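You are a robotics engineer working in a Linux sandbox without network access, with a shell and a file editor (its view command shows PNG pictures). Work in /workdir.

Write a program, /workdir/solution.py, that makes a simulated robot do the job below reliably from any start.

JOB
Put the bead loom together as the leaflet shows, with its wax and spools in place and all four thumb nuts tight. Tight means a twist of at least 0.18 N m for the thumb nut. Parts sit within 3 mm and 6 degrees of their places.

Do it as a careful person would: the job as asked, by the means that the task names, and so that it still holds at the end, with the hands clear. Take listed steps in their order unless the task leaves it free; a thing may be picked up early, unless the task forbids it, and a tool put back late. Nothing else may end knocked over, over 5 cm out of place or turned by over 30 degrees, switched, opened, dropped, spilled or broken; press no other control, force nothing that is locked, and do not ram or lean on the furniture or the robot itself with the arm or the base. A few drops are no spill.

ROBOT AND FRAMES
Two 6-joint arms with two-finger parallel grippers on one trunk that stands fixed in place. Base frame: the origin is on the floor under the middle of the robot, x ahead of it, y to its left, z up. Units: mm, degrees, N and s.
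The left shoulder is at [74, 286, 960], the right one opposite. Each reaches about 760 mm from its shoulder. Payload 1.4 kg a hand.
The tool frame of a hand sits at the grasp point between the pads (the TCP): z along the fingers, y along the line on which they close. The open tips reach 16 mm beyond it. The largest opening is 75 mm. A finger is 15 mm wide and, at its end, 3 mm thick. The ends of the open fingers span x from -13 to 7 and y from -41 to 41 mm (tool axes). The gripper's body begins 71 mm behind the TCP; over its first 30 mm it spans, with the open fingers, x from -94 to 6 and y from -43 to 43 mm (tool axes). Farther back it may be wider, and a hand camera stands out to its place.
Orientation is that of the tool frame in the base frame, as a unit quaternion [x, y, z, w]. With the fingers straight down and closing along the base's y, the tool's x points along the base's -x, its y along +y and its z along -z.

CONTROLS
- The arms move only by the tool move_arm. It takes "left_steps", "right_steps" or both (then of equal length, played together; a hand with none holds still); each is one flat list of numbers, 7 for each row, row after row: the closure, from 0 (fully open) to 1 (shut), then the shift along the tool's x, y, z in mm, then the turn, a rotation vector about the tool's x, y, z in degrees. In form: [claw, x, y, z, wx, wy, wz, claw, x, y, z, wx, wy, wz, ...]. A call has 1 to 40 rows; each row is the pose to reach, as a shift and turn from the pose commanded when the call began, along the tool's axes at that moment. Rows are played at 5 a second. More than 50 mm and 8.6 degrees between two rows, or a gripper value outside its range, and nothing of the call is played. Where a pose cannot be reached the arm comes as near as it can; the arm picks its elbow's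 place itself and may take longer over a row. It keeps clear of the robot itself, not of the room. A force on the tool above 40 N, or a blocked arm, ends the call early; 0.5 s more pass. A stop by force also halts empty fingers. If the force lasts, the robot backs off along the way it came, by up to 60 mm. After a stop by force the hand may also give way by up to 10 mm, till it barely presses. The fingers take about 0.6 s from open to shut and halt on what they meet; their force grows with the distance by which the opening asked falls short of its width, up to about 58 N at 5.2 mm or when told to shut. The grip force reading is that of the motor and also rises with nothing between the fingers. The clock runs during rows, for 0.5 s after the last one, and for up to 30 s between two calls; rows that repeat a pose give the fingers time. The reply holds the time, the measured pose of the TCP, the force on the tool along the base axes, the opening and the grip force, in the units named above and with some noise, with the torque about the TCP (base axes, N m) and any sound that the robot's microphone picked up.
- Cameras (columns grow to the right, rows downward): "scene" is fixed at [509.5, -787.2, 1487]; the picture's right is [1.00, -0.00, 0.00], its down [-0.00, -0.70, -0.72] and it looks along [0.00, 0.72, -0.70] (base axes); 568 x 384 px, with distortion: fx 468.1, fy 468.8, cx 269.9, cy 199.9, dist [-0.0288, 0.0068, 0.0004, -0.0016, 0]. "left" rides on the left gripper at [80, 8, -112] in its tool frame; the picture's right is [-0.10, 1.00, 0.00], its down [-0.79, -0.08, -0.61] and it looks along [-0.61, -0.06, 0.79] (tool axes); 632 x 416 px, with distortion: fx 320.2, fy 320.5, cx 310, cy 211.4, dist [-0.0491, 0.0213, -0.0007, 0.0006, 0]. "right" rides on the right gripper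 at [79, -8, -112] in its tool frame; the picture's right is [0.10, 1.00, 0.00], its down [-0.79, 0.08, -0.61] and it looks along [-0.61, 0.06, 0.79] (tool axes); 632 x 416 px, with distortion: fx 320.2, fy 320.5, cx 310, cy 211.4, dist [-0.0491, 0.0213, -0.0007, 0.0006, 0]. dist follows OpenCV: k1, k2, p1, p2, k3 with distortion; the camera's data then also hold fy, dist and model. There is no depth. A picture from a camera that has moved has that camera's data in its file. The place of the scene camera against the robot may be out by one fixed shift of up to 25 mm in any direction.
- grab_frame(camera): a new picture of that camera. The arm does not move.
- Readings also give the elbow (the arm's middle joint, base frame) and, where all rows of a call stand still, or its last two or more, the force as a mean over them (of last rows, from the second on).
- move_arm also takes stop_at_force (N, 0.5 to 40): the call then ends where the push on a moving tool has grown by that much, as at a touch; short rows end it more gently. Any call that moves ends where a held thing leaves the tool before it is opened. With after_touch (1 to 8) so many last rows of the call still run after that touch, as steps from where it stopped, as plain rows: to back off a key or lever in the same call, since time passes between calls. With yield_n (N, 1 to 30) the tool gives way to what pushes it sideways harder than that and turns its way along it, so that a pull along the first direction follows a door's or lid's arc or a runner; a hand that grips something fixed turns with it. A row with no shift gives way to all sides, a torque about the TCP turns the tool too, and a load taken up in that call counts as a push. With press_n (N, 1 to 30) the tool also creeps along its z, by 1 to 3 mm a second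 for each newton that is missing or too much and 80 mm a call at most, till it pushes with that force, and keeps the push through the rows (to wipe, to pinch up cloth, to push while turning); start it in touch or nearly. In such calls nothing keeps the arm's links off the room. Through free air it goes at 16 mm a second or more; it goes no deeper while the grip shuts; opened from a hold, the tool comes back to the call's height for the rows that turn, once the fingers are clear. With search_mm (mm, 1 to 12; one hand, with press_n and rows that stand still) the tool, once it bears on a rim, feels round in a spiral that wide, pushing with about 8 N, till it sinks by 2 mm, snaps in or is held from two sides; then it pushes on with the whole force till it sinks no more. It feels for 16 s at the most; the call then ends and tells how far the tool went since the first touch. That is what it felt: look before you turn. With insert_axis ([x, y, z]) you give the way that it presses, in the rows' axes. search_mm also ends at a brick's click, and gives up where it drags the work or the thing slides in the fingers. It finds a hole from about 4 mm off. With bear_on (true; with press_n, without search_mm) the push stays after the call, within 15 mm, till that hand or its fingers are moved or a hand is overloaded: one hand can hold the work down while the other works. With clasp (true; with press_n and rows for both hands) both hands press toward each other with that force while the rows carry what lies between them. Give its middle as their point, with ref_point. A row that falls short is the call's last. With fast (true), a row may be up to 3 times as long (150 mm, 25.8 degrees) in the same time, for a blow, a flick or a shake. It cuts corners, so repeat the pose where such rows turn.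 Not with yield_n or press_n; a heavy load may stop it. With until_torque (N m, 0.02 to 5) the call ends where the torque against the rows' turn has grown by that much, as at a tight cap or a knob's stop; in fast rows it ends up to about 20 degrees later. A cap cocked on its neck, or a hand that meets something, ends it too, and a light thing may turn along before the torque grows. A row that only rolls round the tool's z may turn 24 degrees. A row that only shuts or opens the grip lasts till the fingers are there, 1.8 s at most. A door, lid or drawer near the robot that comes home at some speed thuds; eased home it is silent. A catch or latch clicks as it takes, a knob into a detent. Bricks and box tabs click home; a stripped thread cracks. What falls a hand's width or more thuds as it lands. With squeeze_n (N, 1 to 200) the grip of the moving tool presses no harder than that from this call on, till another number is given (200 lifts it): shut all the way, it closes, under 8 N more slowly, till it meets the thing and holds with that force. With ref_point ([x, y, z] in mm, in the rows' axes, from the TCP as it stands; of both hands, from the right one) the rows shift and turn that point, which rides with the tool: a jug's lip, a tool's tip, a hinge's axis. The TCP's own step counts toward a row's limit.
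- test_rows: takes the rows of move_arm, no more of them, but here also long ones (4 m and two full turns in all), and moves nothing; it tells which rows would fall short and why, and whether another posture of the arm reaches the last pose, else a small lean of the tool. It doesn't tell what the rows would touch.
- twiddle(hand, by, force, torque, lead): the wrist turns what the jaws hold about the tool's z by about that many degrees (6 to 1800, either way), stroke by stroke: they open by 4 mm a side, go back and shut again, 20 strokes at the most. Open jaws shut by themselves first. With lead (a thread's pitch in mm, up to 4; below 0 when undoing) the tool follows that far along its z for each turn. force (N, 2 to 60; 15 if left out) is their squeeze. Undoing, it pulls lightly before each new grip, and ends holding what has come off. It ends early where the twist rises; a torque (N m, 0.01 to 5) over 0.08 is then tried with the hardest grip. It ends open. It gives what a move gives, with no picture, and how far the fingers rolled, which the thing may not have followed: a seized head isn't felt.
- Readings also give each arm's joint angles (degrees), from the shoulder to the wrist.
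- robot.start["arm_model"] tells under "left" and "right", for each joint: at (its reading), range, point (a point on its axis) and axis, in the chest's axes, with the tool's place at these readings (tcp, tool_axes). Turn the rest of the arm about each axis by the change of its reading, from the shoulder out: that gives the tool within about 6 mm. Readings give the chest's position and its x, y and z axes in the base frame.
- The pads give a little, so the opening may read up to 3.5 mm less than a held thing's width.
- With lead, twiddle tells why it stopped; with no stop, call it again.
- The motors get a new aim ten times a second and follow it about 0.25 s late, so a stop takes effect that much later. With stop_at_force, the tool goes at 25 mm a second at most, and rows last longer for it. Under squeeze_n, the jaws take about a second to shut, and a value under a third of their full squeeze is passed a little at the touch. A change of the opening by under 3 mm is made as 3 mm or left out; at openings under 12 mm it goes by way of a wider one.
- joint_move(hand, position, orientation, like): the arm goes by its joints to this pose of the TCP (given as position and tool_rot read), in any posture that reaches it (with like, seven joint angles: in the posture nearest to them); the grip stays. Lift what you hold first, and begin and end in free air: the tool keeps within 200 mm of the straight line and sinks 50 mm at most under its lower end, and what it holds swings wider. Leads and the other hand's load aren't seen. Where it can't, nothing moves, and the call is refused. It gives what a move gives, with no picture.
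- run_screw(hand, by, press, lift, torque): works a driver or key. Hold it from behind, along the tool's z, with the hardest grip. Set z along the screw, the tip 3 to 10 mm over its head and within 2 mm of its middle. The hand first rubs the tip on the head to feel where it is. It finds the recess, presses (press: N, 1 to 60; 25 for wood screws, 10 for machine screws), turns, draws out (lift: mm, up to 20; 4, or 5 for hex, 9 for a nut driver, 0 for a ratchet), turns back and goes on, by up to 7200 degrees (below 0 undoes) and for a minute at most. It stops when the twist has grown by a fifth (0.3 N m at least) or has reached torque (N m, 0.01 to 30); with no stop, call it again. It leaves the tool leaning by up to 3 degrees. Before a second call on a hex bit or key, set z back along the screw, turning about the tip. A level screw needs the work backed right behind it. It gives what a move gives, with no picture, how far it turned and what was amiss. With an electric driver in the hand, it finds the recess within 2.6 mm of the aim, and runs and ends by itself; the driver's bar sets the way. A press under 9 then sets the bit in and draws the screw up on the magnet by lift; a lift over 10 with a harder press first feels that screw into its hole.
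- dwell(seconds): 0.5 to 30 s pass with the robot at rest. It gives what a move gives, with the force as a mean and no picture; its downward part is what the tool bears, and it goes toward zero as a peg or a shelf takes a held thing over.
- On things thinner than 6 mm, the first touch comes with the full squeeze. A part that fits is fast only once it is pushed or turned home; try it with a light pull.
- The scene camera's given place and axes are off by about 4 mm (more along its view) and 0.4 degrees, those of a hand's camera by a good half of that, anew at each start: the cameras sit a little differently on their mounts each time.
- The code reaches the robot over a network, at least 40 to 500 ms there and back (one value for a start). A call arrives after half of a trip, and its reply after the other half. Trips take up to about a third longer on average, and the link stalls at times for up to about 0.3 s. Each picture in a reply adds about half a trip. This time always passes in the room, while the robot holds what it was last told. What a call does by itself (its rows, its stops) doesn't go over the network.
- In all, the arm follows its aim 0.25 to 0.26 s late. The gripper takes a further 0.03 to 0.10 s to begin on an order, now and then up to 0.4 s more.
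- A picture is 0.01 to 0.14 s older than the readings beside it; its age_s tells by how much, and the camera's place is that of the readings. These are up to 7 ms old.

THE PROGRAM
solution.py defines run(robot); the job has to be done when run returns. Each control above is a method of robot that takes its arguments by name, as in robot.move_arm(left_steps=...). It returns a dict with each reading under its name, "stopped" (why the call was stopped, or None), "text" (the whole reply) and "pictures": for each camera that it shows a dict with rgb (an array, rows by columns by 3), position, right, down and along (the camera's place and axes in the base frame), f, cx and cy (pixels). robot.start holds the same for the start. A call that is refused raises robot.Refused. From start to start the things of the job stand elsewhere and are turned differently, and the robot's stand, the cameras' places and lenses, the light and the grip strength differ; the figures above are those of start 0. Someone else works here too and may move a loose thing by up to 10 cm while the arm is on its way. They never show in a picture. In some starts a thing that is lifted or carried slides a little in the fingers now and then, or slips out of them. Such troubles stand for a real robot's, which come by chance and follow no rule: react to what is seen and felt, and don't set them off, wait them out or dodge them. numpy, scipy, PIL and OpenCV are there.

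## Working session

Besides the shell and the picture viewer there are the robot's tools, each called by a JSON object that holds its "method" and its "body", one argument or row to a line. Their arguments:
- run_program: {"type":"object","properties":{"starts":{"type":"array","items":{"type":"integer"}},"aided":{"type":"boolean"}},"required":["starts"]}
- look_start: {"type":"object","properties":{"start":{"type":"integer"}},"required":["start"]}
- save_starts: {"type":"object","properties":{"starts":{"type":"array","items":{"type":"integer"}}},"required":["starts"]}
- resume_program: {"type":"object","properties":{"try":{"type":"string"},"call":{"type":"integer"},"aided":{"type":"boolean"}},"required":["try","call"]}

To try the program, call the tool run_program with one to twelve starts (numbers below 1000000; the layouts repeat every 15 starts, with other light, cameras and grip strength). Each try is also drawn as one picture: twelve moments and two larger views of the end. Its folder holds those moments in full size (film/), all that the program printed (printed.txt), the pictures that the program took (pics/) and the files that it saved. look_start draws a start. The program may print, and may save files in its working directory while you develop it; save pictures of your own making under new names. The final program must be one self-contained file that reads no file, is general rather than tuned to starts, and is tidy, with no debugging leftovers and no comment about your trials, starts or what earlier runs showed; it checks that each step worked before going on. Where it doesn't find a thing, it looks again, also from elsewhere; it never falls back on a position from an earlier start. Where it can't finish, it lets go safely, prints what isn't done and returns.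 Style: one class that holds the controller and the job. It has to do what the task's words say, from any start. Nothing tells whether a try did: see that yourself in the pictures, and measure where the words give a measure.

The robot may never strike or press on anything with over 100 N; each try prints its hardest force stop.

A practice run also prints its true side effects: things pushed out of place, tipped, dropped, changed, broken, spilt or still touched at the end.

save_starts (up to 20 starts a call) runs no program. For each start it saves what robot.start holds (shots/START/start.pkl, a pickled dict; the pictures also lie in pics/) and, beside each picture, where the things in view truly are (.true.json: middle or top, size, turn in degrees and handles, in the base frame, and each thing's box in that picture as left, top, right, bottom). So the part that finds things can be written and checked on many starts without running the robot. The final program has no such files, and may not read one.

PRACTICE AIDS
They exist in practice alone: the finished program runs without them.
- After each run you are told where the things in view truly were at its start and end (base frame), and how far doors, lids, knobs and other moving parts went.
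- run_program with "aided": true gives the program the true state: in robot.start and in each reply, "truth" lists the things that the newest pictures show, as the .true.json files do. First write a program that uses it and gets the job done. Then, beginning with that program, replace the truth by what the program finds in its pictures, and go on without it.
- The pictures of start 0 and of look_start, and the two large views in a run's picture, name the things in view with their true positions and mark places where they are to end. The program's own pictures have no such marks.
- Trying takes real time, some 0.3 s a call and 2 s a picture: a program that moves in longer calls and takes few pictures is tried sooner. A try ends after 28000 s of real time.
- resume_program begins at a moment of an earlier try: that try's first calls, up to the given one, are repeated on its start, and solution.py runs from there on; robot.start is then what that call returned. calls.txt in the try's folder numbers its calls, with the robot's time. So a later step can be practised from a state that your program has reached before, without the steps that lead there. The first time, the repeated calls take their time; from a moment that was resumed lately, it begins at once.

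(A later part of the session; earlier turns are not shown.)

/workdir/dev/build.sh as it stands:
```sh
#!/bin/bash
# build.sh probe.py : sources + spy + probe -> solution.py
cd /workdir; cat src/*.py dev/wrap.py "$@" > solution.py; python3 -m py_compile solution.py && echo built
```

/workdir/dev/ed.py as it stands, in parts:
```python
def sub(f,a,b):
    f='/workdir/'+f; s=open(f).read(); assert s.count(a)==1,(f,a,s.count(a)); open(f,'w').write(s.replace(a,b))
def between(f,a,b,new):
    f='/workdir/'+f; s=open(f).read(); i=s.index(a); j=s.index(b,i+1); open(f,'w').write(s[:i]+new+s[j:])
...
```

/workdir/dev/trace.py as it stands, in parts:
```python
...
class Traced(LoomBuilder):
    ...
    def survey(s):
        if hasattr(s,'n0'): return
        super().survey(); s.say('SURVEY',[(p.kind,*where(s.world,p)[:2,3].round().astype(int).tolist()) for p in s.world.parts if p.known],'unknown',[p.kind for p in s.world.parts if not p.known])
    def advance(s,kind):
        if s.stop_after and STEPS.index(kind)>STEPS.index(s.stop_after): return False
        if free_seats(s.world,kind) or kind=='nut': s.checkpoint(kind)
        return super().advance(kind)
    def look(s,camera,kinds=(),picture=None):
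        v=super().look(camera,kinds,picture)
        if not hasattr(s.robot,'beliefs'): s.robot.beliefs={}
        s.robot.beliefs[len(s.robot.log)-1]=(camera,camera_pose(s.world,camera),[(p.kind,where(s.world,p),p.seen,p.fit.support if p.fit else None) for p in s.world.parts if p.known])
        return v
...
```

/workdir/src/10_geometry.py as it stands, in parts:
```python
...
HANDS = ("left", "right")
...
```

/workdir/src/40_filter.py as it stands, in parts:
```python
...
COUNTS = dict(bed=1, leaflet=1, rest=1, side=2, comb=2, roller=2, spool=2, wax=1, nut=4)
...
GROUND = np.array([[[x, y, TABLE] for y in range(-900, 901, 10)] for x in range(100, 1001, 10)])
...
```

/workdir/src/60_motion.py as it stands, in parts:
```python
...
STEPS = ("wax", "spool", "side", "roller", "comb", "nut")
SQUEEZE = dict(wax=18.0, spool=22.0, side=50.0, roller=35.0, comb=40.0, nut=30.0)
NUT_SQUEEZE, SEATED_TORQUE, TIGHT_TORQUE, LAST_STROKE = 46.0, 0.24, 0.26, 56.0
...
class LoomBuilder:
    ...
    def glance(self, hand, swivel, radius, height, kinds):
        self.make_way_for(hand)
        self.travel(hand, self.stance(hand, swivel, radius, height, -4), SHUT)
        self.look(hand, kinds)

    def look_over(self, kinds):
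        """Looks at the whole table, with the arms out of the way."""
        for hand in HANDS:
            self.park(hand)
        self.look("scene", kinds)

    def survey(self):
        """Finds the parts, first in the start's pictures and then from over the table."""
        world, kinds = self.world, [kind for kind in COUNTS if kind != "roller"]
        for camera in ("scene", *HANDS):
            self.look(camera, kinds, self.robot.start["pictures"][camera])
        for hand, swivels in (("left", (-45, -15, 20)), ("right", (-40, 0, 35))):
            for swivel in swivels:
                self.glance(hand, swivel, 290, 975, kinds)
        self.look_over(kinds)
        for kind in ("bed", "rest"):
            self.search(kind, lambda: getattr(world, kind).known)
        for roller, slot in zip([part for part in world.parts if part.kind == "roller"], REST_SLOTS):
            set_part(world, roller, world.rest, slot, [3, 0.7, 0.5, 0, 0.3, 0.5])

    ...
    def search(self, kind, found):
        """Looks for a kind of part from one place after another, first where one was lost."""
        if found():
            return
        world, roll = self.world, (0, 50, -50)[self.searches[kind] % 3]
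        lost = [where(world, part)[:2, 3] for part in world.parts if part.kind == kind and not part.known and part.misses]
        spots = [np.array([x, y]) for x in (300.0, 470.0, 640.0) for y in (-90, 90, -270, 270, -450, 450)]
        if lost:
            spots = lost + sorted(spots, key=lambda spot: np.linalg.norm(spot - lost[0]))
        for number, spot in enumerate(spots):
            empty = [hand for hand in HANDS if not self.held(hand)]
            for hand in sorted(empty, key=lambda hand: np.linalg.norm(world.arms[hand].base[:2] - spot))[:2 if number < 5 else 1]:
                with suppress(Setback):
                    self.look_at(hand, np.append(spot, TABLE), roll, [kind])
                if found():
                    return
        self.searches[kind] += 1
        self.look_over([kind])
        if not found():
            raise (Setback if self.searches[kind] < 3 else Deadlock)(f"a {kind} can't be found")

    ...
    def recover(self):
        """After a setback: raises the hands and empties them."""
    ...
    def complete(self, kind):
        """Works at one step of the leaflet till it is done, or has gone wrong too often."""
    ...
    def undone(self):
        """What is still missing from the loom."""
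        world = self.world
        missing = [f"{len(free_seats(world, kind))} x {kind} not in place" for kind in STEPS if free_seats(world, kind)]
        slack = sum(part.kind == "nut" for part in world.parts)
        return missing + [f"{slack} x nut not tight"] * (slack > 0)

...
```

```bash
cd /workdir && sed -n 261,500p src/60_motion.py
```

```text
        covered = PLATFORM_TOP[:, 0].max() + 12 - carry(where(self.world, part), part.model.corners)[:, 0].min()
        if covered > 0:
            across = tool[:3, 1] * [1, 1, 0] / tool[0, 1] if abs(tool[0, 1]) > 0.6 else X
            self.slide(hand, shift(18 * Z) @ tool, 6.0)
            tool = shift(covered * across) @ tool
            self.slide(hand, shift(18 * Z) @ tool, 8.0)
        self.slide(hand, self.above(hand, tool, max(part.model.body[3], 14.0) + 30), 10.0)

    def tool_for(self, move, height=0.0):
        """The tool's pose that holds the part, as it now sits in the hand, this far over its place."""
        world = self.world
        tools = alike_tools(move.part.kind, inverse(where(world, move.hand)) @ where(world, move.part))
        tool = tools[np.argmax(np.einsum("nij,ij->n", tools[:, :3, :3], move.put[:3, :3]))]
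        return shift(height * Z) @ where(world, move.parent) @ move.place @ tool

    def departure(self, move):
        return departure(move.part.kind, inverse(where(self.world, move.parent) @ move.place) @ where(self.world, move.part))

    def check_hold(self, move):
        """Makes sure that the hand can still set the part in its place, however it has slid in the fingers."""
        world, tool = self.world, self.tool_for(move)
        slid = untwist(inverse(where(world, move.parent) @ move.place @ move.put) @ tool)
        if np.abs(slid).max() > 5 and np.isinf(effort(world, move.hand, height_maps(world), tool, hand_points(move.width + 7), 20)):
            raise Setback(f"the {move.part.kind} has slid too far in the fingers")

    def bring(self, move):
        """Carries the part over its place and lowers it all the way."""
        world, hand = self.world, move.hand
        entry = ENTRY[move.part.kind] if move.parent else 0.0
        for _ in range(4):
            self.check_hold(move)
            hover = self.above(hand, self.tool_for(move), entry + 28)
            if np.linalg.norm((hover - where(world, hand))[:2, 3]) > 10:
                self.travel(hand, hover)
            loosen(world, world.bed, on_table(1.0, 0.3))
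            self.watch_load(move)
            if not self.confirm_bed() or np.linalg.norm((self.tool_for(move) - hover)[:2, 3]) > 25:
                continue
            for _ in range(3):
                self.check_hold(move)
                self.settle(hand, self.above(hand, self.tool_for(move), entry + 10))
                self.watch_load(move)
                if self.departure(move)[0] < 2.5:
                    break
            if self.lower(move, entry) or move.parent is None:
                return
            self.slide(hand, self.above(hand, where(world, hand), entry + 20 - self.departure(move)[1]), 6.0)
        raise Setback(f"the {move.part.kind} doesn't go into its place")

    def lower(self, move, entry):
        """Lets the part down under a light push, steering and shaking it in; tells whether it came home."""
        world, trim, lowest, stalls = self.world, np.zeros(3), np.inf, 0
        while stalls < len(WANDER) - 1:
            miss = (where(world, move.part) - where(world, move.parent) @ move.place)[:3, 3]
            height, aside = miss[2], miss * [1, 1, 0]
            lowest, stalls = (height, 0) if height < lowest - 1.5 else (lowest, stalls + 1)
            if height < 1.2 or (stalls > 1 and height < np.clip(entry / 2, 3, 4)):
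                return True
            entered = height < entry - 3
            if not entered or (stalls and np.linalg.norm(aside) > 1.5):
                trim = np.clip(trim + 0.7 * (WANDER[stalls] - aside), -6, 6)
            level = max(height - (15 if entered else 7.5 + stalls / 3), -4.5 - stalls)
            self.slide(move.hand, shift(trim) @ self.tool_for(move, level), 3.5, 0.8 + stalls / 12 if stalls else 0.0)
            if stalls % 2:
                loosen(world, world.bed, on_table(0.5, 0.2))
                self.watch_load(move)
        return False

    def release(self, move):
        """Lets go, backs off and checks that the part sits where it should."""
        world, hand, part = self.world, move.hand, move.part
        self.grip(hand, move.width + 9)
        hand_over(world, part, move.parent)
        loosen(world, part, [1, 1, 1, 2, 2, 1])
        loosen(world, world.bed, on_table(1.0, 0.5))
        self.slide(hand, self.above(hand, where(world, hand), max(part.model.body[3], 14.0) + 25), 12.0)
        self.look(hand)
        if move.parent is None:
            return
        for roll in (0, 60, -60):
            sideways, upwards, angle = self.departure(move)
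            if part.seen and sideways < 6 and upwards < 3 and angle < 6:
                return fit_in(world, part, move.place)
            loosen(world, part, [1.5, 1.5, 1.5, 3, 3, 2])
            with suppress(Setback):
                self.look_at(hand, where(world, part)[:3, 3], roll, [])
        hand_over(world, part, None)
        raise Setback(f"the {part.kind} doesn't sit in its place")

    def set_aside(self, hand):
        """Puts what the hand holds on a free spot of the table."""
        world, part = self.world, self.held(hand)
        width, maps = grips_for(part.kind).width, height_maps(world)
        tools = alike_tools(part.kind, inverse(where(world, hand)) @ where(world, part))
        tools, spots = tools[::1 + len(tools) // 24], free_spots(world, part.kind, maps, 40)
        costs = effort(world, hand, maps, spots[:, None] @ tools, hand_points(width + 9), 25)
        if not np.isfinite(costs).any():
            raise Setback(f"there is no free spot for the {part.kind}")
        spot, tool = np.unravel_index(np.argmin(costs), costs.shape)
        move = Record(hand=hand, part=part, parent=None, place=spots[spot], put=tools[tool], width=width)
        self.bring(move)
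        self.release(move)

    def recover(self):
        """After a setback: raises the hands and empties them."""
        world = self.world
        for hand in HANDS:
            load = self.held(hand)
            if load and not self.grips(hand, load.kind):
                lose(world, load)
            if not self.held(hand) and self.openings[hand] == 0:
                self.grip(hand, min(world.opening[hand] + 12, FULL_OPENING))
            tool = where(world, hand)
            if tool[2, 3] < TABLE + 150:
                self.settle(hand, self.above(hand, tool, TABLE + 160 - tool[2, 3]))
            if self.held(hand):
                self.set_aside(hand)

    # ---------------------------------------------------------------------------------- thumb nuts

    def stroke(self, hand, nut, tools, squeeze, last):
        """Grips a nut, turns it along the tool poses and swings the open fingers back.

        A running stroke ends where the twist rises; a last stroke goes on while the fingers slip.
        Tells whether the nut resisted.
        """
        world = self.world
        loosen(world, world.bed, on_table(0.7, 0.4))
        loosen(world, nut, [0, 0, 0.3, 0, 0, 0])
        self.look(hand)
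        tools = shift(-1.5 * Z) @ where(world, nut) @ (tools[:int(LAST_STROKE / STROKE_STEP) + 1] if last else tools)
        self.reach(hand, tools[0], 2.8)
        self.grip(hand, 0.0, squeeze_n=squeeze)
        rows, resisted = reading_for(world, hand, shift(-Z) @ tools[:0:-2 if last else -4][::-1]), False
        if self.grips(hand, "nut"):
            through = self.play(hand, rows) if last else self.play(hand, rows, until_torque=SEATED_TORQUE, fast=True)
            resisted = through and self.reply[hand + "_wrist_torque"][2] > TIGHT_TORQUE if last else not through
        done = np.argmax(np.einsum("nij,ij->n", tools[:, :3, :3], where(world, hand)[:3, :3]))
        resisted = resisted and self.grips(hand, "nut")
        nut.turned += done * STROKE_STEP * self.grips(hand, "nut")
        nut.base[2, 3] = seats("nut")[0][2, 3] - min(nut.turned / 360 * NUT_PITCH, NUT_TRAVEL)
        back = reading_for(world, hand, shift(6 * Z) @ tools[:done + 1:6][::-1])
        if not self.play(hand, [self.aims[hand], *back], NUT_OPENING, fast=True):
            raise Setback("the hand was stopped at a nut")
        return resisted

    def tighten(self, nut):
        """Runs a nut down its stud and draws it tight; both the count of its turns and the twist have to show that."""
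        world, full = self.world, 360 * NUT_TRAVEL / NUT_PITCH
        seat = standing(*nut.base[:2, 3], 0, seats("nut")[0][2, 3] - NUT_TRAVEL)
        plan = strokes_for(world, height_maps(world, nut), where(world, world.bed) @ seat)
        hand, span, resisted = plan.hand, (len(plan.tools) - 1) * STROKE_STEP, 0
        if span < 36:
            raise Setback("a nut can't be reached for turning")
        self.make_way_for(hand)
        self.travel(hand, self.above(hand, where(world, nut) @ plan.tools[0], 30), NUT_OPENING)
        self.look(hand)
        if not self.confirm_bed():
            raise Setback("the bed stands elsewhere")
        self.settle(hand, self.above(hand, where(world, nut) @ plan.tools[0], 14))
        for number in range(10 + int(1.2 * max(full - nut.turned, 0) / span)):
            overdue = nut.turned > full + 200
            last = resisted > 0 or (overdue and number % 2 == 1)
            resisted = resisted + 1 if self.stroke(hand, nut, plan.tools, 200.0 if overdue else NUT_SQUEEZE, last) else 0
            if last and resisted and (nut.turned > full + 20 or resisted > 3):
                fit_in(world, nut, seat)
                return self.slide(hand, self.above(hand, where(world, hand), 30))
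        raise Setback("a nut doesn't come tight")

    # ------------------------------------------------------------------------------------ the job

    def advance(self, kind):
        """Does the next thing for this step of the leaflet; tells whether there was any."""
        world = self.world
        parts = [part for part in world.parts if part.kind == kind]
        slack = [part for part in parts if part.parent is world.bed]
        if not world.bed.known:
            self.search("bed", lambda: world.bed.known)
        elif slack:
            self.tighten(slack[0])
        elif parts and not any(part.known for part in parts):
            self.search(kind, lambda: any(part.known for part in parts))
        elif parts:
            move = plan_move(world, kind)
            if not np.isfinite(move.cost):
                lose(world, move.part)
                raise Setback(f"a {kind} can't be reached")
            if move.grip is None:
                self.drag(move)
            else:
                self.take(move)
                self.bring(move)
                self.release(move)
        else:
            return False
        return True

    def complete(self, kind):
        """Works at one step of the leaflet till it is done, or has gone wrong too often."""
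        setbacks, troubled = 0, False
        while True:
            try:
                if troubled:
                    self.recover()
                troubled = False
                if not self.advance(kind):
                    return
            except (Setback, self.robot.Refused) as setback:
                setbacks, troubled = setbacks + 1, True
                print(f"Setback: {setback}.")
                if setbacks > 4 + 2 * COUNTS[kind]:
                    raise

    def undone(self):
        """What is still missing from the loom."""
        world = self.world
        missing = [f"{len(free_seats(world, kind))} x {kind} not in place" for kind in STEPS if free_seats(world, kind)]
        slack = sum(part.kind == "nut" for part in world.parts)
        return missing + [f"{slack} x nut not tight"] * (slack > 0)

    def build(self):
        try:
            self.survey()
            for kind in STEPS:
                self.complete(kind)
        except (Setback, Deadlock, self.robot.Refused) as setback:
            print(f"Giving up: {setback}.")
        for action in (self.recover, lambda: self.park("left"), lambda: self.park("right")):
            try:
                action()
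            except (Setback, self.robot.Refused) as setback:
                print(f"While withdrawing: {setback}.")
        print("Not done: " + "; ".join(self.undone()) + "." if self.undone() else "The loom is assembled.")


def run(robot):
    LoomBuilder(robot).build()
```

```bash
cd /workdir && cat dev/wrap.py dev/trace.py dev/full.py dev/noturn.py dev/resume.py dev/brief.sh dev/ed.py dev/lib.py dev/show.py; ls runs
```

```text
import pickle, time, traceback
np.set_printoptions(linewidth=200, suppress=True, precision=2)
KIND={'loom bed':'bed','thread wax':'wax','warp spool':'spool','loom side':'side','warp roller':'roller','comb bar':'comb','thumb nut':'nut','roller rest':'rest','leaflet':'leaflet'}
class Spy:
    def __init__(s, robot):
        s.robot=robot; s.start=robot.start; s.Refused=robot.Refused; s.log=[('start',{},robot.start)]; s.truth=robot.start.get('truth'); s.clock=0
    def __getattr__(s, name):
        f=getattr(s.robot,name)
        def call(**k):
            r=f(**k); s.log.append((name,k,r)); s.truth=r.get('truth') or s.truth; s.clock=r.get('clock',s.clock)
            n=note(r)
            if name!='grab_frame' and (n or r.get('stopped')): print(f'      [{len(s.log)-1}] {name}',r.get('stopped'),n)
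            return r
        return call
    def things(s,kind): return [(t['centre'],t['yaw'],t['tilt']) for t in s.truth or [] if KIND.get(t['name'])==kind]
def note(r):
    return [l for l in r['text'].split('\n') if l.strip() and not l.startswith(('left_','right_','chest','clock')) and 'joints allow' not in l]
def run(robot):
    spy=Spy(robot); spy.beliefs={}; T0=time.time()
    try: main(spy)
    except Exception: traceback.print_exc(file=__import__('sys').stdout)
    finally:
        for name,k,r in spy.log[1:]:
            for p in (r.get('pictures') or {}).values(): p['rgb']=cv2.imencode('.png',np.asarray(p['rgb']))[1]
        data=pickle.dumps((spy.log,vars(spy).get('beliefs')))
        for i in range(0,len(data),30000000): open('log.pkl'+('.%d'%(i//30000000) if i else ''),'wb').write(data[i:i+30000000])
        print('real time %.0f cpu %.0f'%(time.time()-T0,time.process_time()))


import functools, os
SHOW=dict(take=0,bring=0,release=0,lower=1,tighten=0,recover=0,set_aside=0,search=None,survey=0,glance=None)
def _sup(b): return ' '.join(f'{p.kind[:3]}{p.fit.support*100:.0f}{"" if p.seen else "!"}' for p in b.world.parts if p.fit and p.known)
def _truth(b,part):
    P=where(b.world,part)[:3,3]; T=b.robot.things(part.kind)
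    return min(T,key=lambda t:np.linalg.norm(np.array(t[0][:2])-P[:2])) if T else None
def _n(b): return len(b.robot.log)-1+getattr(b,'n0',0)
def _rel(b,m):
    T=inverse(where(b.world,m.parent)@m.place)@where(b.world,m.part); k=m.part.kind
    return f'{T[:3,3].round(1)} a{departure(k,T)[2]:.1f}'
_last={}
def TRACE(*a):
    if a[0]=='load': _last['load']=a[1:]
    elif a[0]=='align' and a[2]>max(a[1]+.08,.42): print('        align %.2f -> %.2f'%a[1:3],a[3].round(1),a[4])
class Traced(LoomBuilder):
    skip_turning=False; stop_after=None
    def say(s,*a): print(f'[{_n(s)} {s.robot.clock:.0f}s]',*a,flush=True)
    def checkpoint(s,name):
        pickle.dump({k:v for k,v in vars(s).items() if k not in('robot','reply')}|{'n0':_n(s)},open(f'ck_{_n(s)}.pkl','wb')); s.say('CHECKPOINT',name)
    def survey(s):
        if hasattr(s,'n0'): return
        super().survey(); s.say('SURVEY',[(p.kind,*where(s.world,p)[:2,3].round().astype(int).tolist()) for p in s.world.parts if p.known],'unknown',[p.kind for p in s.world.parts if not p.known])
    def advance(s,kind):
        if s.stop_after and STEPS.index(kind)>STEPS.index(s.stop_after): return False
        if free_seats(s.world,kind) or kind=='nut': s.checkpoint(kind)
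        return super().advance(kind)
    def look(s,camera,kinds=(),picture=None):
        v=super().look(camera,kinds,picture)
        if not hasattr(s.robot,'beliefs'): s.robot.beliefs={}
        s.robot.beliefs[len(s.robot.log)-1]=(camera,camera_pose(s.world,camera),[(p.kind,where(s.world,p),p.seen,p.fit.support if p.fit else None) for p in s.world.parts if p.known])
        return v
    def take(s,m):
        y=m.take[:3,1]
        s.say(f'TAKE {m.part.kind} {m.hand} cost {m.cost:.1f} lean {tilt(m.grip):.0f} grip {m.grip[:3,3].round()} askew {"" if m.part.model.round else np.degrees(np.arcsin(y[[0,2]])).round()} at {where(s.world,m.part)[:3,3].round()} -> {"seat" if m.parent else "SPOT"} {m.place[:2,3].round()} true',_truth(s,m.part))
        super().take(m); s.say('  taken, width',s.world.opening[m.hand],_truth(s,m.part))
    def drag(s,m):
        s.say(f'DRAG {m.hand} cost {m.cost:.1f} lean {tilt(m.take):.0f} at {where(s.world,m.part)[:3,3].round()} -> {m.place[:2,3].round()} joints',joints_for(s.world.arms[m.hand],where(s.world,m.part)@m.take)[0].round(),'true',_truth(s,m.part))
        super().drag(m); s.say('  dragged to',where(s.world,m.part)[:3,3].round(),heading(where(s.world,m.part)).round(),_truth(s,m.part))
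    def reach(s,hand,goal,*a):
        n=_n(s); super().reach(hand,goal,*a)
        s.say('  reached in',_n(s)-n,_sup(s),'err',(where(s.world,hand)[:3,3]-goal[:3,3]).round(1),'elbow %.0f'%joints_for(s.world.arms[hand],s.world.read[hand])[0][2])
    def watch_load(s,m):
        super().watch_load(m); p=m.part
        s.say('    load',' '.join(f'{b:.2f}/{c}'+'*'*(a==_last['load'][1]) for a,b,c in _last['load'][0]) if p.fit else None,'' if p.seen else 'UNSEEN','in hand',untwist(m.grip@p.base@twist(s.world.mean[p.slot])).round(1) if hasattr(m,'grip') else '','rel',_rel(s,m),'bed',f'{s.world.bed.fit.support:.2f}' if s.world.bed.fit else None,_truth(s,p))
    def settle(s,hand,goal):
        n=_n(s); super().settle(hand,goal)
        if _n(s)-n>1: s.say('      settled in',_n(s)-n,'F',s.reply[hand+'_contact_force'])
    def slide(s,hand,goal,step=12.0,shake=0.0):
        super().slide(hand,goal,step,shake)
        m=getattr(s,'lowering',None)
        if m: s.say('      down shake',shake,_rel(s,m),'F',s.reply[hand+'_contact_force'],_truth(s,m.part))
    def lower(s,m,e):
        s.lowering=m
        try: r=super().lower(m,e)
        finally: s.lowering=None
        if not r: s.say('  LOWER FAILED')
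        return r
    def release(s,m):
        try: super().release(m)
        finally: s.say('  released',_sup(s),_truth(s,m.part),'bed',s.robot.things('bed'))
    def tighten(s,nut):
        s.say('TIGHTEN',_truth(s,nut)); s.turning=nut; y0=_truth(s,nut)
        try:
            super().tighten(nut)
            if s.skipped:
                w=s.world; nut.base=nut.base@shift(5*Z); w.bed.model=SHAPES['bed']
                for p in w.fitted: w.bed.model=joined(w.bed.model,p.model,p.base)
        finally:
            s.turning=0; s.look('scene'); y1=_truth(s,nut)
            s.say('  tightened',nut.turned,y1,'PAST SEAT',wrap(y0[1]-y1[1]) if y0 else None,'bed',s.robot.things('bed'))
    def stroke(s,hand,nut,tools,squeeze,last):
        nut.strokes=getattr(nut,'strokes',0)+1
        s.skipped=s.skip_turning and len(tools)>52
        if s.skipped and nut.strokes>1: nut.turned=2300; return True
        return super().stroke(hand,nut,tools,squeeze,last)
    def play(s,hand,aims,openings=None,**o):
        r=super().play(hand,aims,openings,**o)
        if getattr(s,'turning',0) and s.openings[hand]==0 and 'squeeze_n' not in o: s.say(f'    stroke {hand} rows {len(aims)} {"run" if o else "LAST"} free {r} T',s.reply[hand+'_wrist_torque'],'F',s.reply[hand+'_contact_force'],'w',s.world.opening[hand],'z %.1f'%where(s.world,s.turning)[2,3],s.turning.turned,_truth(s,s.turning),s.robot.things('bed'))
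        return r
def start_traced(robot,checkpoint=None,**flags):
    if checkpoint:
        b=Traced.__new__(Traced); vars(b).update(pickle.load(open(checkpoint,'rb'))); b.robot=robot; b.reply=robot.start; print('RESUMED',b.n0)
        w=b.world
        if not hasattr(w,'first_read'): w.first_read=dict(w.read); w.bare=np.pad(w.bare,((0,20),(20,20)))
        if not hasattr(w,'fitted'):
            w.fitted=[]
            for p in w.parts: p.turned=0.0
        for p in w.parts+w.fitted: p.model=SHAPES[p.kind]
        w.parts+=w.fitted; w.fitted=[]
        for p in list(w.parts):
            if p.parent is w.bed: fit_in(w,p,p.base)
    else: b=Traced(robot)
    vars(b).update(flags); return b
def main(robot): start_traced(robot).build()
def main(robot): start_traced(robot,skip_turning=True).build()
def main(robot): start_traced(robot,'/workdir/runs/024_start17/ck_594.pkl',skip_turning=False).build()
#!/bin/bash
# brief.sh RUN : the main lines of a trace
grep -E "TAKE|DRAG|dragged|released|Setback|Giving|FAILED|SURVEY|tightened|move_arm|While|Not done|assembled|real time|UNSEEN|Error|line " /workdir/runs/$1/printed.txt | cut -c1-${2:-190}
def sub(f,a,b):
    f='/workdir/'+f; s=open(f).read(); assert s.count(a)==1,(f,a,s.count(a)); open(f,'w').write(s.replace(a,b))
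def between(f,a,b,new):
    f='/workdir/'+f; s=open(f).read(); i=s.index(a); j=s.index(b,i+1); open(f,'w').write(s[:i]+new+s[j:])
G,S,M,F,P,O,T='src/10_geometry.py','src/20_shapes.py','src/30_matching.py','src/40_filter.py','src/50_planning.py','src/60_motion.py','dev/trace.py'
import glob,pickle,json,sys,time
exec(compile(''.join(open(f).read() for f in sorted(glob.glob('/workdir/src/*.py'))),'/workdir/solution.py','exec'))
np.set_printoptions(linewidth=200,suppress=True,precision=2)
KIND={'loom bed':'bed','thread wax':'wax','warp spool':'spool','loom side':'side','warp roller':'roller','comb bar':'comb','thumb nut':'nut','roller rest':'rest','leaflet':'leaflet'}
def true_pose(t):
    k=KIND[t['name']]; x,y,z=t['centre']
    return standing(x,y,t['yaw']+(90 if k in('comb','roller','rest') else 0), z-0.4 if k=='roller' else TABLE)
def layout(s):
    T={}
    for c in ['scene','left','right']:
        for t in json.load(open(f'/workdir/shots/{s}/pics/000_{c}.true.json'))['things']:
            T[(t['name'],tuple(t['centre']))]=t
    return [t for k,t in sorted(T.items())]
def start_of(s): return pickle.load(open(f'/workdir/shots/{s}/start.pkl','rb'))
def overlay(world,view,k=2):
    im=cv2.resize(view.rgb[:,:,::-1],None,fx=k,fy=k,interpolation=cv2.INTER_CUBIC)
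    back=inverse(camera_pose(world,view.camera)); S=[(p.model,back@where(world,p)) for p in world.parts if p.known]
    for p in world.parts:
        if not p.known: continue
        _,px,_=visible_edges(view,p.model,back@where(world,p),S)
        for u in px: cv2.circle(im,tuple(np.round(((u+.5)*k-.5)*16).astype(int)),14,(0,255,0) if p.seen else (255,0,255),-1,cv2.LINE_AA,4)
        if len(px): cv2.putText(im,p.kind+(' %.2f'%p.fit.support if p.fit else ''),tuple((px.min(0)*k).astype(int)),0,.45,(0,0,0),1,cv2.LINE_AA)
    return im
def sheet(ims,cols,sc=1,name='/workdir/v/a.png'):
    ims=[cv2.resize(i,None,fx=sc,fy=sc,interpolation=cv2.INTER_AREA) for i in ims]
    H=max(i.shape[0] for i in ims);W=max(i.shape[1] for i in ims)
    ims=[cv2.copyMakeBorder(i,0,H-i.shape[0],0,W-i.shape[1],0) for i in ims]
    while len(ims)%cols: ims.append(ims[0]*0)
    cv2.imwrite(name,np.vstack([np.hstack(ims[i:i+cols]) for i in range(0,len(ims),cols)]))
def compare(world,truth):
    """errors of known parts against the truth, after aligning on all matched parts"""
    T=[(KIND[t['name']],true_pose(t),t) for t in truth if t['name'] in KIND]; pairs=[]; extra=[]
    for p in world.parts:
        if not p.known: continue
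        P=where(world,p)
        if p.kind=='leaflet': continue
        c=[(np.linalg.norm(B[:2,3]-P[:2,3]),i) for i,(k,B,t) in enumerate(T) if k==p.kind]
        if c and min(c)[0]<45: pairs.append((p,P,T[min(c)[1]][1],min(c)[1]))
        else: extra.append((p.kind,P[:2,3].round()))
    a=np.array([complex(*P[:2,3]) for _,P,_,_ in pairs]); b=np.array([complex(*B[:2,3]) for _,_,B,_ in pairs])
    if len(a)>1:
        r=np.sum((b-b.mean())*np.conj(a-a.mean())); r/=abs(r); e=np.abs((a-a.mean())*r+b.mean()-b)
    else: e=np.zeros(len(a))
    miss=[k for i,(k,B,t) in enumerate(T) if i not in [q[3] for q in pairs] and k!='leaflet']
    return ' '.join(f'{p.kind}:{x:.1f}' for (p,*_),x in zip(pairs,e))+f' | missing {miss} extra {extra}'
"""show.py run call[,call..] [scale] [crop x0,y0,x1,y1] : pictures with the beliefs after each look"""
from lib import *
import os
def load_run(run):
    d=[x for x in sorted(glob.glob('/workdir/runs/*')) if os.path.basename(x).startswith(run)][0]
    log,bel=pickle.loads(b''.join(open(f,'rb').read() for f in sorted(glob.glob(d+'/log.pkl*'))))
    first=open(d+'/printed.txt').read()
    import re
    m=re.search(r'RESUMED (\d+)',first); n0=int(m.group(1)) if m else 0
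    return d,log,bel,n0
def picture(log,i,cam=None):
    name,k,r=log[i]; p=dict(r['pictures'][cam or k['camera']])
    if np.asarray(p['rgb']).ndim<3: p['rgb']=cv2.imdecode(p['rgb'],1)
    return p
def drawn(log,bel,i,k=2,draw=True):
    cam,C,parts=bel[i]; view=read_picture(picture(log,i,cam))
    im=cv2.resize(view.rgb[:,:,::-1],None,fx=k,fy=k,interpolation=cv2.INTER_CUBIC); back=inverse(C); S=[(SHAPES[p[0]],back@p[1]) for p in parts]
    for kind,P,seen,sup in parts if draw else []:
        _,px,_=visible_edges(view,SHAPES[kind],back@P,S,5.0)
        for u in px: cv2.circle(im,tuple(np.round(((u+.5)*k-.5)*16).astype(int)),18,(0,255,0) if seen else (255,0,255),-1,cv2.LINE_AA,4)
        if len(px): cv2.putText(im,kind+(' %.2f'%sup if sup else ''),tuple(np.maximum(px.min(0)*k,12).astype(int)),0,.5,(0,0,0),1,cv2.LINE_AA)
    return im
if __name__=='__main__':
    d,log,bel,n0=load_run(sys.argv[1]); ims=[]
    k=float(sys.argv[3]) if len(sys.argv)>3 else 1.4
    for c in sys.argv[2].split(','):
        raw=c.endswith('r'); c=int(c.rstrip('r')); i=min(bel,key=lambda j:abs(j-(c-n0)+.1)); im=drawn(log,bel,i,k,not raw)
        if len(sys.argv)>4: x0,y0,x1,y1=[int(k*int(v)) for v in sys.argv[4].split(',')]; im=im[y0:y1,x0:x1].copy()
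        cv2.putText(im,str(i+n0),(5,im.shape[0]-8),0,.7,(0,255,255),2); ims.append(im)
    sheet(ims,2 if len(ims)<=4 else 3)
003_start6
004_start13
005_start13
006_start13
007_start13
008_start13
009_start13
010_start13
011_start13
012_start5
013_start5
014_start5
015_start5
016_start5
016_start6
017_start5
018_start5
019_start5
020_start0
021_start0
022_start0
023_start14
023_start4
024_start16
024_start17
024_start18
024_start4
025_start17
026_start17
```

View /workdir/start0/pics/000_scene.png

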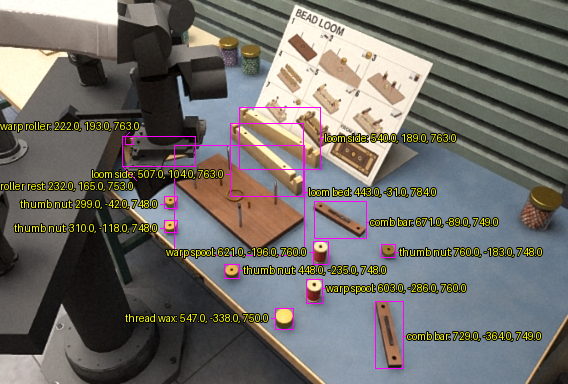

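```bash
cd /workdir && dev/brief.sh 024_start17 170 | head -70; cat dev/p3.py; ls runs/024_start17 | head -50
```

```text
[15 24s] SURVEY [('bed', 453, -18), ('leaflet', 564, 228), ('rest', 288, 189), ('side', 620, 6), ('side', 560, 146), ('comb', 707, -285), ('comb', 676, -224), ('roller', 
[15 24s] TAKE wax right cost 1.9 lean 32 grip [-8.  0. 26.] askew  at [ 653. -392.  740.] -> seat [0. 0.] true ([652.0, -390.0, 750.0], 45.0, 0)
[34 53s]   released bed71 res65 sid73 sid65 com80 nut67 ([453.0, -16.0, 768.0], 90.0, 0) bed [([453.0, -17.0, 784.0], -41.0, 0)]
[34 53s] TAKE spool right cost 1.5 lean 20 grip [-6.  0. 36.] askew  at [ 572. -334.  740.] -> seat [-49.   0.] true ([571.0, -333.0, 760.0], 131.0, 0)
[55 87s]   released bed71 res77 sid73 sid67 rol55 rol69 ([416.0, 16.0, 778.0], 174.0, 0) bed [([453.0, -17.0, 784.0], -41.0, 0)]
[57 90s] TAKE spool right cost 2.6 lean 38 grip [-7.  0. 36.] askew  at [ 653. -101.  740.] -> seat [49.  0.] true ([653.0, -100.0, 760.0], -63.0, 0)
[83 128s]   released bed65 sid75 sid73 com78 com79 nut71 ([489.0, -49.0, 778.0], -60.0, 0) bed [([453.0, -17.0, 784.0], -41.0, 0)]
[83 128s] TAKE side left cost 1.5 lean 20 grip [-28.   0.  39.] askew [0. 0.] at [560. 147. 740.] -> seat [  0. -50.] true ([560.0, 146.0, 763.0], 139.0, 0)
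[125 192s]   released bed71 sid68 com81 com80 nut76 nut75 nut74 ([419.0, -55.0, 781.0], 139.0, 0) bed [([453.0, -17.0, 784.0], -41.0, 0)]
[125 192s] TAKE side left cost 2.8 lean 38 grip [-29.   0.  38.] askew [0. 0.] at [621.   6. 740.] -> seat [ 0. 50.] true ([620.0, 7.0, 763.0], -44.0, 0)
[164 249s]   released bed66 res82 com80 com79 rol66 ([487.0, 21.0, 781.0], -42.0, 0) bed [([453.0, -17.0, 784.0], -41.0, 0)]
[164 249s] TAKE roller left cost 0.9 lean 8 grip [-4.  0.  8.] askew [0. 0.] at [265. 207. 763.] -> seat [-118.    0.] true ([266.0, 207.0, 763.0], -39.0, 8)
[189 288s]   released bed62 res69 com75 com76 rol51 nut75 ([365.0, 60.0, 789.0], -41.0, 9) bed [([453.0, -17.0, 784.0], -41.0, 0)]
[189 288s] TAKE roller right cost 1.4 lean 20 grip [-6.  0.  8.] askew [0. 0.] at [313. 170. 762.] -> seat [118.   0.] true ([313.0, 170.0, 763.0], -39.0, 8)
[213 330s]   released bed61 com81 com75 nut67 ([541.0, -96.0, 789.0], -42.0, 9) bed [([453.0, -17.0, 784.0], -41.0, 0)]
[213 330s] TAKE comb right cost 2.9 lean 38 grip [-23.   0.  19.] askew [-0.  0.] at [ 676. -225.  740.] -> seat [-80.   0.] true ([675.0, -223.0, 749.0], -45.0, 0)
      [225] move_arm stopped in row 5 (right hand): the held thing left the tool; the commanded pose is now the measured one ['stopped in row 5 (right hand): the held thi
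Setback: the arm was stopped on its way.
[227 352s] TAKE comb right cost 7.2 lean 50 grip [-11.   0.  18.] askew [-30.   0.] at [ 707. -285.  740.] -> seat [-80.   0.] true ([706.0, -283.0, 749.0], -24.0, 0)
[255 395s]   released bed62 res71 ([393.0, 37.0, 813.0], -42.0, 0) bed [([453.0, -17.0, 784.0], -41.0, 0)]
Setback: a comb can't be reached.
[307 503s] DRAG right cost 27.2 lean 44 at [ 611. -102.  740.] -> [ 569. -145.] joints [14. 80. 40. 21. 69. 66.] true ([608.0, -102.0, 748.0], 136.0, 152)
[372 648s]   dragged to [ 585. -159.  740.] -123.0 ([583.0, -158.0, 748.0], 147.0, 152)
[372 648s] TAKE comb right cost 1.9 lean 26 grip [-8.  0. 20.] askew [-0.  0.] at [ 585. -159.  740.] -> seat [80.  0.] true ([583.0, -158.0, 748.0], 147.0, 152)
[384 667s]     load 0.31/221* 0.33/218 0.31/232 UNSEEN in hand [ 2.5 -1.1  0.4  1.7 -0.2  0.2] rel [-0.4  5.5 45.6] a1.0 bed 0.59 ([501.0, -72.0, 860.0], 138.0, 154)
[386 670s]     load 0.31/219* 0.32/219 0.34/238 UNSEEN in hand [ 2.5 -1.1  0.4  1.7 -0.2  0.2] rel [-0.3  0.7 34.8] a0.2 bed 0.60 ([504.0, -75.0, 850.0], 138.0, 155)
[397 685s]     load 0.25/213 0.32/206* 0.32/206 UNSEEN in hand [ 1.1 -1.3  3.1  1.8  1.3 -0.4] rel [ 7.  -3.1 14.2] a3.3 bed 0.61 ([513.0, -71.0, 825.0], 139.0, 157)
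[400 690s]     load 0.20/212 0.32/200* 0.33/199 UNSEEN in hand [ 1.1 -1.3  3.   1.8  1.3 -0.4] rel [ 7.  -2.9 14.1] a3.7 bed 0.61 ([513.0, -71.0, 825.0], 139.0, 158)
[409 706s]     load 0.27/188 0.31/195* 0.32/199 UNSEEN in hand [-3.7 -0.9  5.4  2.   8.8 -0.4] rel [ 3.1 -1.9 16.2] a2.6 bed 0.62 ([513.0, -71.0, 825.0], 139.0, 161)
[409 706s]   LOWER FAILED
[411 709s]     load 0.32/188* 0.31/192 0.34/194 UNSEEN in hand [-3.7 -0.9  5.4  2.   8.8 -0.3] rel [ 0.9 -1.1 36.9] a1.9 bed 0.62 ([511.0, -72.0, 846.0], 139.0, 161)
[413 712s]     load 0.24/189 0.29/185* 0.30/183 UNSEEN in hand [-3.7 -0.9  5.4  2.   8.8 -0.3] rel [-1.1 -2.4 34.5] a0.4 bed 0.62 ([510.0, -74.0, 844.0], 138.0, 160)
[415 715s]     load 0.26/189 0.31/184* 0.31/184 UNSEEN in hand [-3.7 -0.9  5.4  2.   8.8 -0.3] rel [ 0.2  0.2 33.4] a0.3 bed 0.61 ([509.0, -71.0, 843.0], 138.0, 160)
[424 726s]     load 0.25/195 0.33/184* 0.32/197 UNSEEN in hand [-7.6 -0.8  6.5  2.2  9.9 -0.5] rel [-0.4 -1.8 15.1] a1.1 bed 0.63 ([513.0, -70.0, 824.0], 139.0, 162)
[439 748s]   released bed62 ([513.0, -69.0, 807.0], 139.0, 180) bed [([453.0, -17.0, 784.0], -41.0, 0)]
[439 748s] TAKE nut left cost 1.2 lean 0 grip [-3.  0. 22.] askew  at [472. 144. 740.] -> seat [-80.  50.] true ([471.0, 145.0, 748.0], 71.0, 0)
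[461 784s]   released bed59 res82 nut73 ([426.0, 74.0, 830.0], 65.0, 0) bed [([453.0, -17.0, 784.0], -41.0, 0)]
[481 813s]   tightened 2300 ([426.0, 74.0, 829.0], -44.0, 0) PAST SEAT 109.0 bed [([453.0, -17.0, 784.0], -41.0, 0)]
[481 813s] TAKE nut right cost 1.2 lean 0 grip [-3.  0. 22.] askew  at [ 515. -229.  740.] -> seat [-80. -50.] true ([515.0, -228.0, 748.0], 165.0, 0)
[503 849s]   released bed58 res78 nut72 ([360.0, -1.0, 830.0], 29.0, 0) bed [([453.0, -17.0, 784.0], -41.0, 0)]
[525 889s]   tightened 2300 ([360.0, -1.0, 829.0], -90.0, 0) PAST SEAT 119.0 bed [([453.0, -17.0, 784.0], -41.0, 0)]
[525 889s] TAKE nut right cost 1.5 lean 0 grip [-3.  0. 22.] askew  at [ 563. -258.  740.] -> seat [ 80. -50.] true ([563.0, -256.0, 748.0], -68.0, 0)
[546 924s]   released bed51 nut60 ([479.0, -107.0, 830.0], 119.0, 0) bed [([453.0, -17.0, 784.0], -42.0, 0)]
[567 961s]   tightened 2300 ([479.0, -107.0, 829.0], 11.0, 0) PAST SEAT 108.0 bed [([453.0, -17.0, 784.0], -42.0, 0)]
[567 961s] TAKE nut right cost 2.1 lean 32 grip [-8.  0. 22.] askew  at [ 634. -345.  740.] -> seat [80. 50.] true ([634.0, -342.0, 748.0], 143.0, 0)
[594 999s]   released bed55 nut72 ([546.0, -32.0, 830.0], 172.0, 0) bed [([453.0, -17.0, 784.0], -42.0, 0)]
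[609 1020s]   tightened 2300 ([546.0, -32.0, 830.0], 172.0, 0) PAST SEAT 0.0 bed [([453.0, -17.0, 784.0], -42.0, 0)]
The loom is assembled.
real time 1085 cpu 157
from lib import *
def scene(s,seed=None):
    st=start_of(s); w=new_world(st); T=layout(s)
    free={k:[p for p in w.parts if p.kind==k] for k in COUNTS}
    for t in T:
        k=KIND.get(t['name'])
        if k and k!='leaflet' and free[k]: set_part(w,free[k].pop(0),None,true_pose(t),np.zeros(6))
    lf=[t for t in T if t['name']=='leaflet']
    if lf: set_part(w,w.leaflet,None,standing(*lf[0]['centre'][:2],lf[0]['yaw'])@shift([0,-67,0]),np.zeros(6))
    else:
        import os
        f=f'/workdir/v/leaflet_{s%15}.pkl'
        if not os.path.exists(f):
            w2=new_world(st)
            for c in ('scene',*HANDS):
                v=prepare(w2,st['pictures'][c],c); follow_parts(w2,v); discover(w2,v,['leaflet','bed'])
            pickle.dump(where(w2,w2.leaflet) if w2.leaflet.known else None,open(f,'wb'))
        L=pickle.load(open(f,'rb'))
        if L is not None: set_part(w,w.leaflet,None,L,np.zeros(6))
    for c in ('scene',*HANDS): map_table(w,prepare(w,st['pictures'][c],c))
    if seed is not None:
        r=np.random.default_rng(seed)
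        for h in HANDS:
            sl=SLOTS[h]; w.mean[sl]=r.multivariate_normal(w.mean[sl],w.cov[sl,sl])
    return w
def simulate(s,seed=None):
    w=scene(s,seed); t0=time.time(); print('== layout',s,'leaflet',w.leaflet.known,where(w,w.leaflet)[:2,3].round())
    for kind in ENTRY:
        out=[]
        for _ in range(8):
            if not free_seats(w,kind): break
            m=plan_move(w,kind); p=m.part
            if not np.isfinite(m.cost):
                out.append(f'STUCK {where(w,p)[:2,3].round()} take {[round(m.takes[h].costs.min(),1) for h in HANDS]} put {[round(m.puts[h].costs.min(),1) for h in HANDS]}'); m.parent=w.bed; m.place=free_seats(w,kind)[0]
            elif m.grip is None: out.append(f'DRAG {m.hand} c{m.cost:.1f} l{tilt(m.take):.0f} {where(w,p)[:2,3].round()}->{m.place[:2,3].round()} j{joints_for(w.arms[m.hand],where(w,p)@m.take)[0].round()}')
            else:
                y=m.take[:3,1]
                out.append(f'{m.hand[0]} c{m.cost:.1f} l{tilt(m.grip):.0f} o{m.grip[0,3]:.0f} e{joints_for(w.arms[m.hand],where(w,p)@m.take)[0][2]:.0f}'+(f' k{np.degrees(np.arcsin(y[2])):.0f} y{np.degrees(np.arcsin(y[0])):.0f}' if kind in('side','comb') else '')+('' if m.parent else f' SPOT{m.place[:2,3].round()}'))
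            if m.parent is None: set_part(w,p,None,m.place,np.zeros(6)); continue
            if kind=='nut':
                fit_in(w,p,m.place); seat=m.place@shift(-NUT_TRAVEL*Z)
                st=strokes_for(w,height_maps(w,p),where(w,w.bed)@seat); out[-1]+=f' [{st.hand} {len(st.tools)*4} l{tilt(st.tools[0]) if st.hand else 0:.0f}]'
                p.turned=1; fit_in(w,p,seat)
            else: fit_in(w,p,m.place)
        print('  ',kind,' | '.join(out),flush=True)
if __name__=='__main__':
    for s in sys.argv[1:] or map(str,range(15)):
        t=time.time(); simulate(*map(int,s.split(':'))); print('   time %.0f'%(time.time()-t))
calls.txt
ck_125.pkl
ck_15.pkl
ck_164.pkl
ck_189.pkl
ck_213.pkl
ck_227.pkl
ck_255.pkl
ck_256.pkl
ck_307.pkl
ck_34.pkl
ck_372.pkl
ck_439.pkl
ck_461.pkl
ck_481.pkl
ck_503.pkl
ck_525.pkl
ck_546.pkl
ck_55.pkl
ck_567.pkl
ck_57.pkl
ck_594.pkl
ck_609.pkl
ck_83.pkl
film.png
printed.txt
solution.py
```

```bash
cd /workdir/dev && cp -r ../src /tmp/src_bak_c8 && cat > /tmp/e.py <<'EOF'
from ed import *
sub(O,'''        spots = [np.array([x, y]) for x in (300.0, 470.0, 640.0) for y in (-90, 90, -270, 270, -450, 450)]
''','''        spots = [np.array([x, y]) for x in (300.0, 470.0, 640.0) for y in (-90, 90, -270, 270, -450, 450, -630, 630)]
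        spots = [spot for spot in spots if np.count_nonzero(np.abs(GROUND[world.bare][:, :2] - spot).max(axis=1) < 90) > 12]
''')
sub(O,'''        """Finds the parts, first in the start's pictures and then from over the table."""
        world, kinds = self.world, [kind for kind in COUNTS if kind != "roller"]
        for camera in ("scene", *HANDS):
            self.look(camera, kinds, self.robot.start["pictures"][camera])
        for hand, swivels in (("left", (-45, -15, 20)), ("right", (-40, 0, 35))):
            for swivel in swivels:
                self.glance(hand, swivel, 290, 975, kinds)
        self.look_over(kinds)
''','''        """Looks for the parts from over the table."""
        world = self.world
        for hand, swivels in (("left", (-45, -15, 20)), ("right", (-40, 0, 35))):
            for swivel in swivels:
                with suppress(Setback):
                    self.glance(hand, swivel, 290, 975, ON_TABLE)
        self.look_over(ON_TABLE)
''')
sub(O,'''SQUEEZE = dict(''','''ON_TABLE = [kind for kind in COUNTS if kind != "roller"]
SQUEEZE = dict(''')
between(O,'    def complete(self, kind):','    def undone(self):','''    def persist(self, action, patience):
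        """Repeats an action till it has nothing more to do, or has gone wrong too often."""
        setbacks, troubled = 0, False
        while True:
            try:
                if troubled:
                    self.recover()
                troubled = False
                if not action():
                    return
            except (Setback, self.robot.Refused) as setback:
                setbacks, troubled = setbacks + 1, True
                print(f"Setback: {setback}.")
                if setbacks > patience:
                    raise

''')
sub(O,'''        try:
            self.survey()
            for kind in STEPS:
                self.complete(kind)
''','''        for camera in ("scene", *HANDS):
            self.look(camera, ON_TABLE, self.robot.start["pictures"][camera])
        try:
            self.persist(self.survey, 3)
            for kind in STEPS:
                self.persist(lambda: self.advance(kind), 4 + 2 * COUNTS[kind])
''')
sub(T,'''        v=super().look(camera,kinds,picture)
''','''        if picture is not None and hasattr(s,'n0'): return
        v=super().look(camera,kinds,picture)
''')
EOF
PYTHONPATH=. python3 /tmp/e.py && cd .. && dev/build.sh dev/trace.py dev/noturn.py && cd dev && timeout 550 python3 p3.py 1 6 7 8
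```

```text
built
== layout 1 leaflet True [729. 221.]
   wax l c1.4 l20 o-6 e55
   spool l c1.0 l0 o-3 e112 | l c1.6 l20 o-6 e63
   side l c4.2 l10 o20 e48 k-16 y0 | r c6.0 l50 o-30 e56 k-16 y0
   roller l c0.8 l8 o-4 e99 | l c0.9 l14 o-5 e99
   comb l c1.3 l8 o-5 e68 k0 y0 | r c3.6 l50 o-11 e140 k0 y-0
   nut l c1.2 l0 o-3 e125 [left 236 l10] | l c1.2 l0 o-3 e96 [left 244 l0] | l c1.0 l0 o-3 e126 [left 244 l0] | l c1.0 l0 o-3 e132 [left 244 l0]
   time 6
== layout 6 leaflet True [709. 194.]
   wax l c0.7 l0 o-3 e125
   spool l c1.1 l0 o-3 e91 | r c1.9 l26 o-6 e121
   side l c3.6 l8 o18 e55 k16 y0 | r c5.5 l44 o-30 e51 k-16 y-0
   roller l c0.9 l8 o-4 e84 | l c1.1 l20 o-6 e96
   comb r c2.1 l26 o-8 e73 k0 y0 | l c5.6 l38 o5 e43 k0 y15
   nut r c1.5 l10 o-1 e108 [left 244 l0] | l c1.4 l10 o-1 e128 [left 148 l28] | l c1.2 l0 o-3 e103 [left 232 l10] | l c1.1 l0 o-3 e80 [left 244 l0]
   time 6
== layout 7 leaflet True [724. 102.]
   wax r c1.1 l20 o-6 e121
   spool r c1.2 l0 o-3 e127 | l c1.4 l0 o-3 e59
   side r c3.5 l38 o-29 e50 k-8 y0 | l c4.7 l14 o-27 e46 k-16 y-0
   roller l c0.7 l8 o-4 e118 | l c1.2 l20 o-6 e132
   comb r c1.5 l20 o-7 e77 k0 y0 | r c2.3 l32 o-9 e63 k0 y-0
   nut l c1.2 l0 o-3 e115 [left 232 l10] | r c1.1 l0 o-3 e115 [right 240 l0] | l c1.2 l0 o-3 e69 [left 244 l0] | r c2.8 l38 o-9 e50 [right 136 l36]
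   time 6
== layout 8 leaflet True [714. 134.]
   wax l c1.0 l0 o-3 e60
   spool l c1.3 l0 o-3 e63 | r c1.8 l26 o-6 e124
   side l c5.0 l20 o-28 e42 k-16 y-0 | l c6.0 l55 o-30 e40 k8 y0
   roller l c0.8 l8 o-4 e100 | l c1.0 l20 o-6 e110
   comb r c1.9 l26 o-8 e98 k0 y0 | l c2.2 l32 o-9 e52 k0 y-0
   nut l c1.0 l0 o-3 e97 [left 244 l0] | l c1.3 l10 o-1 e123 [left 236 l10] | l c1.3 l0 o-3 e69 [left 244 l0] | l c1.5 l20 o-6 e114 [left 148 l28]
   time 6
```

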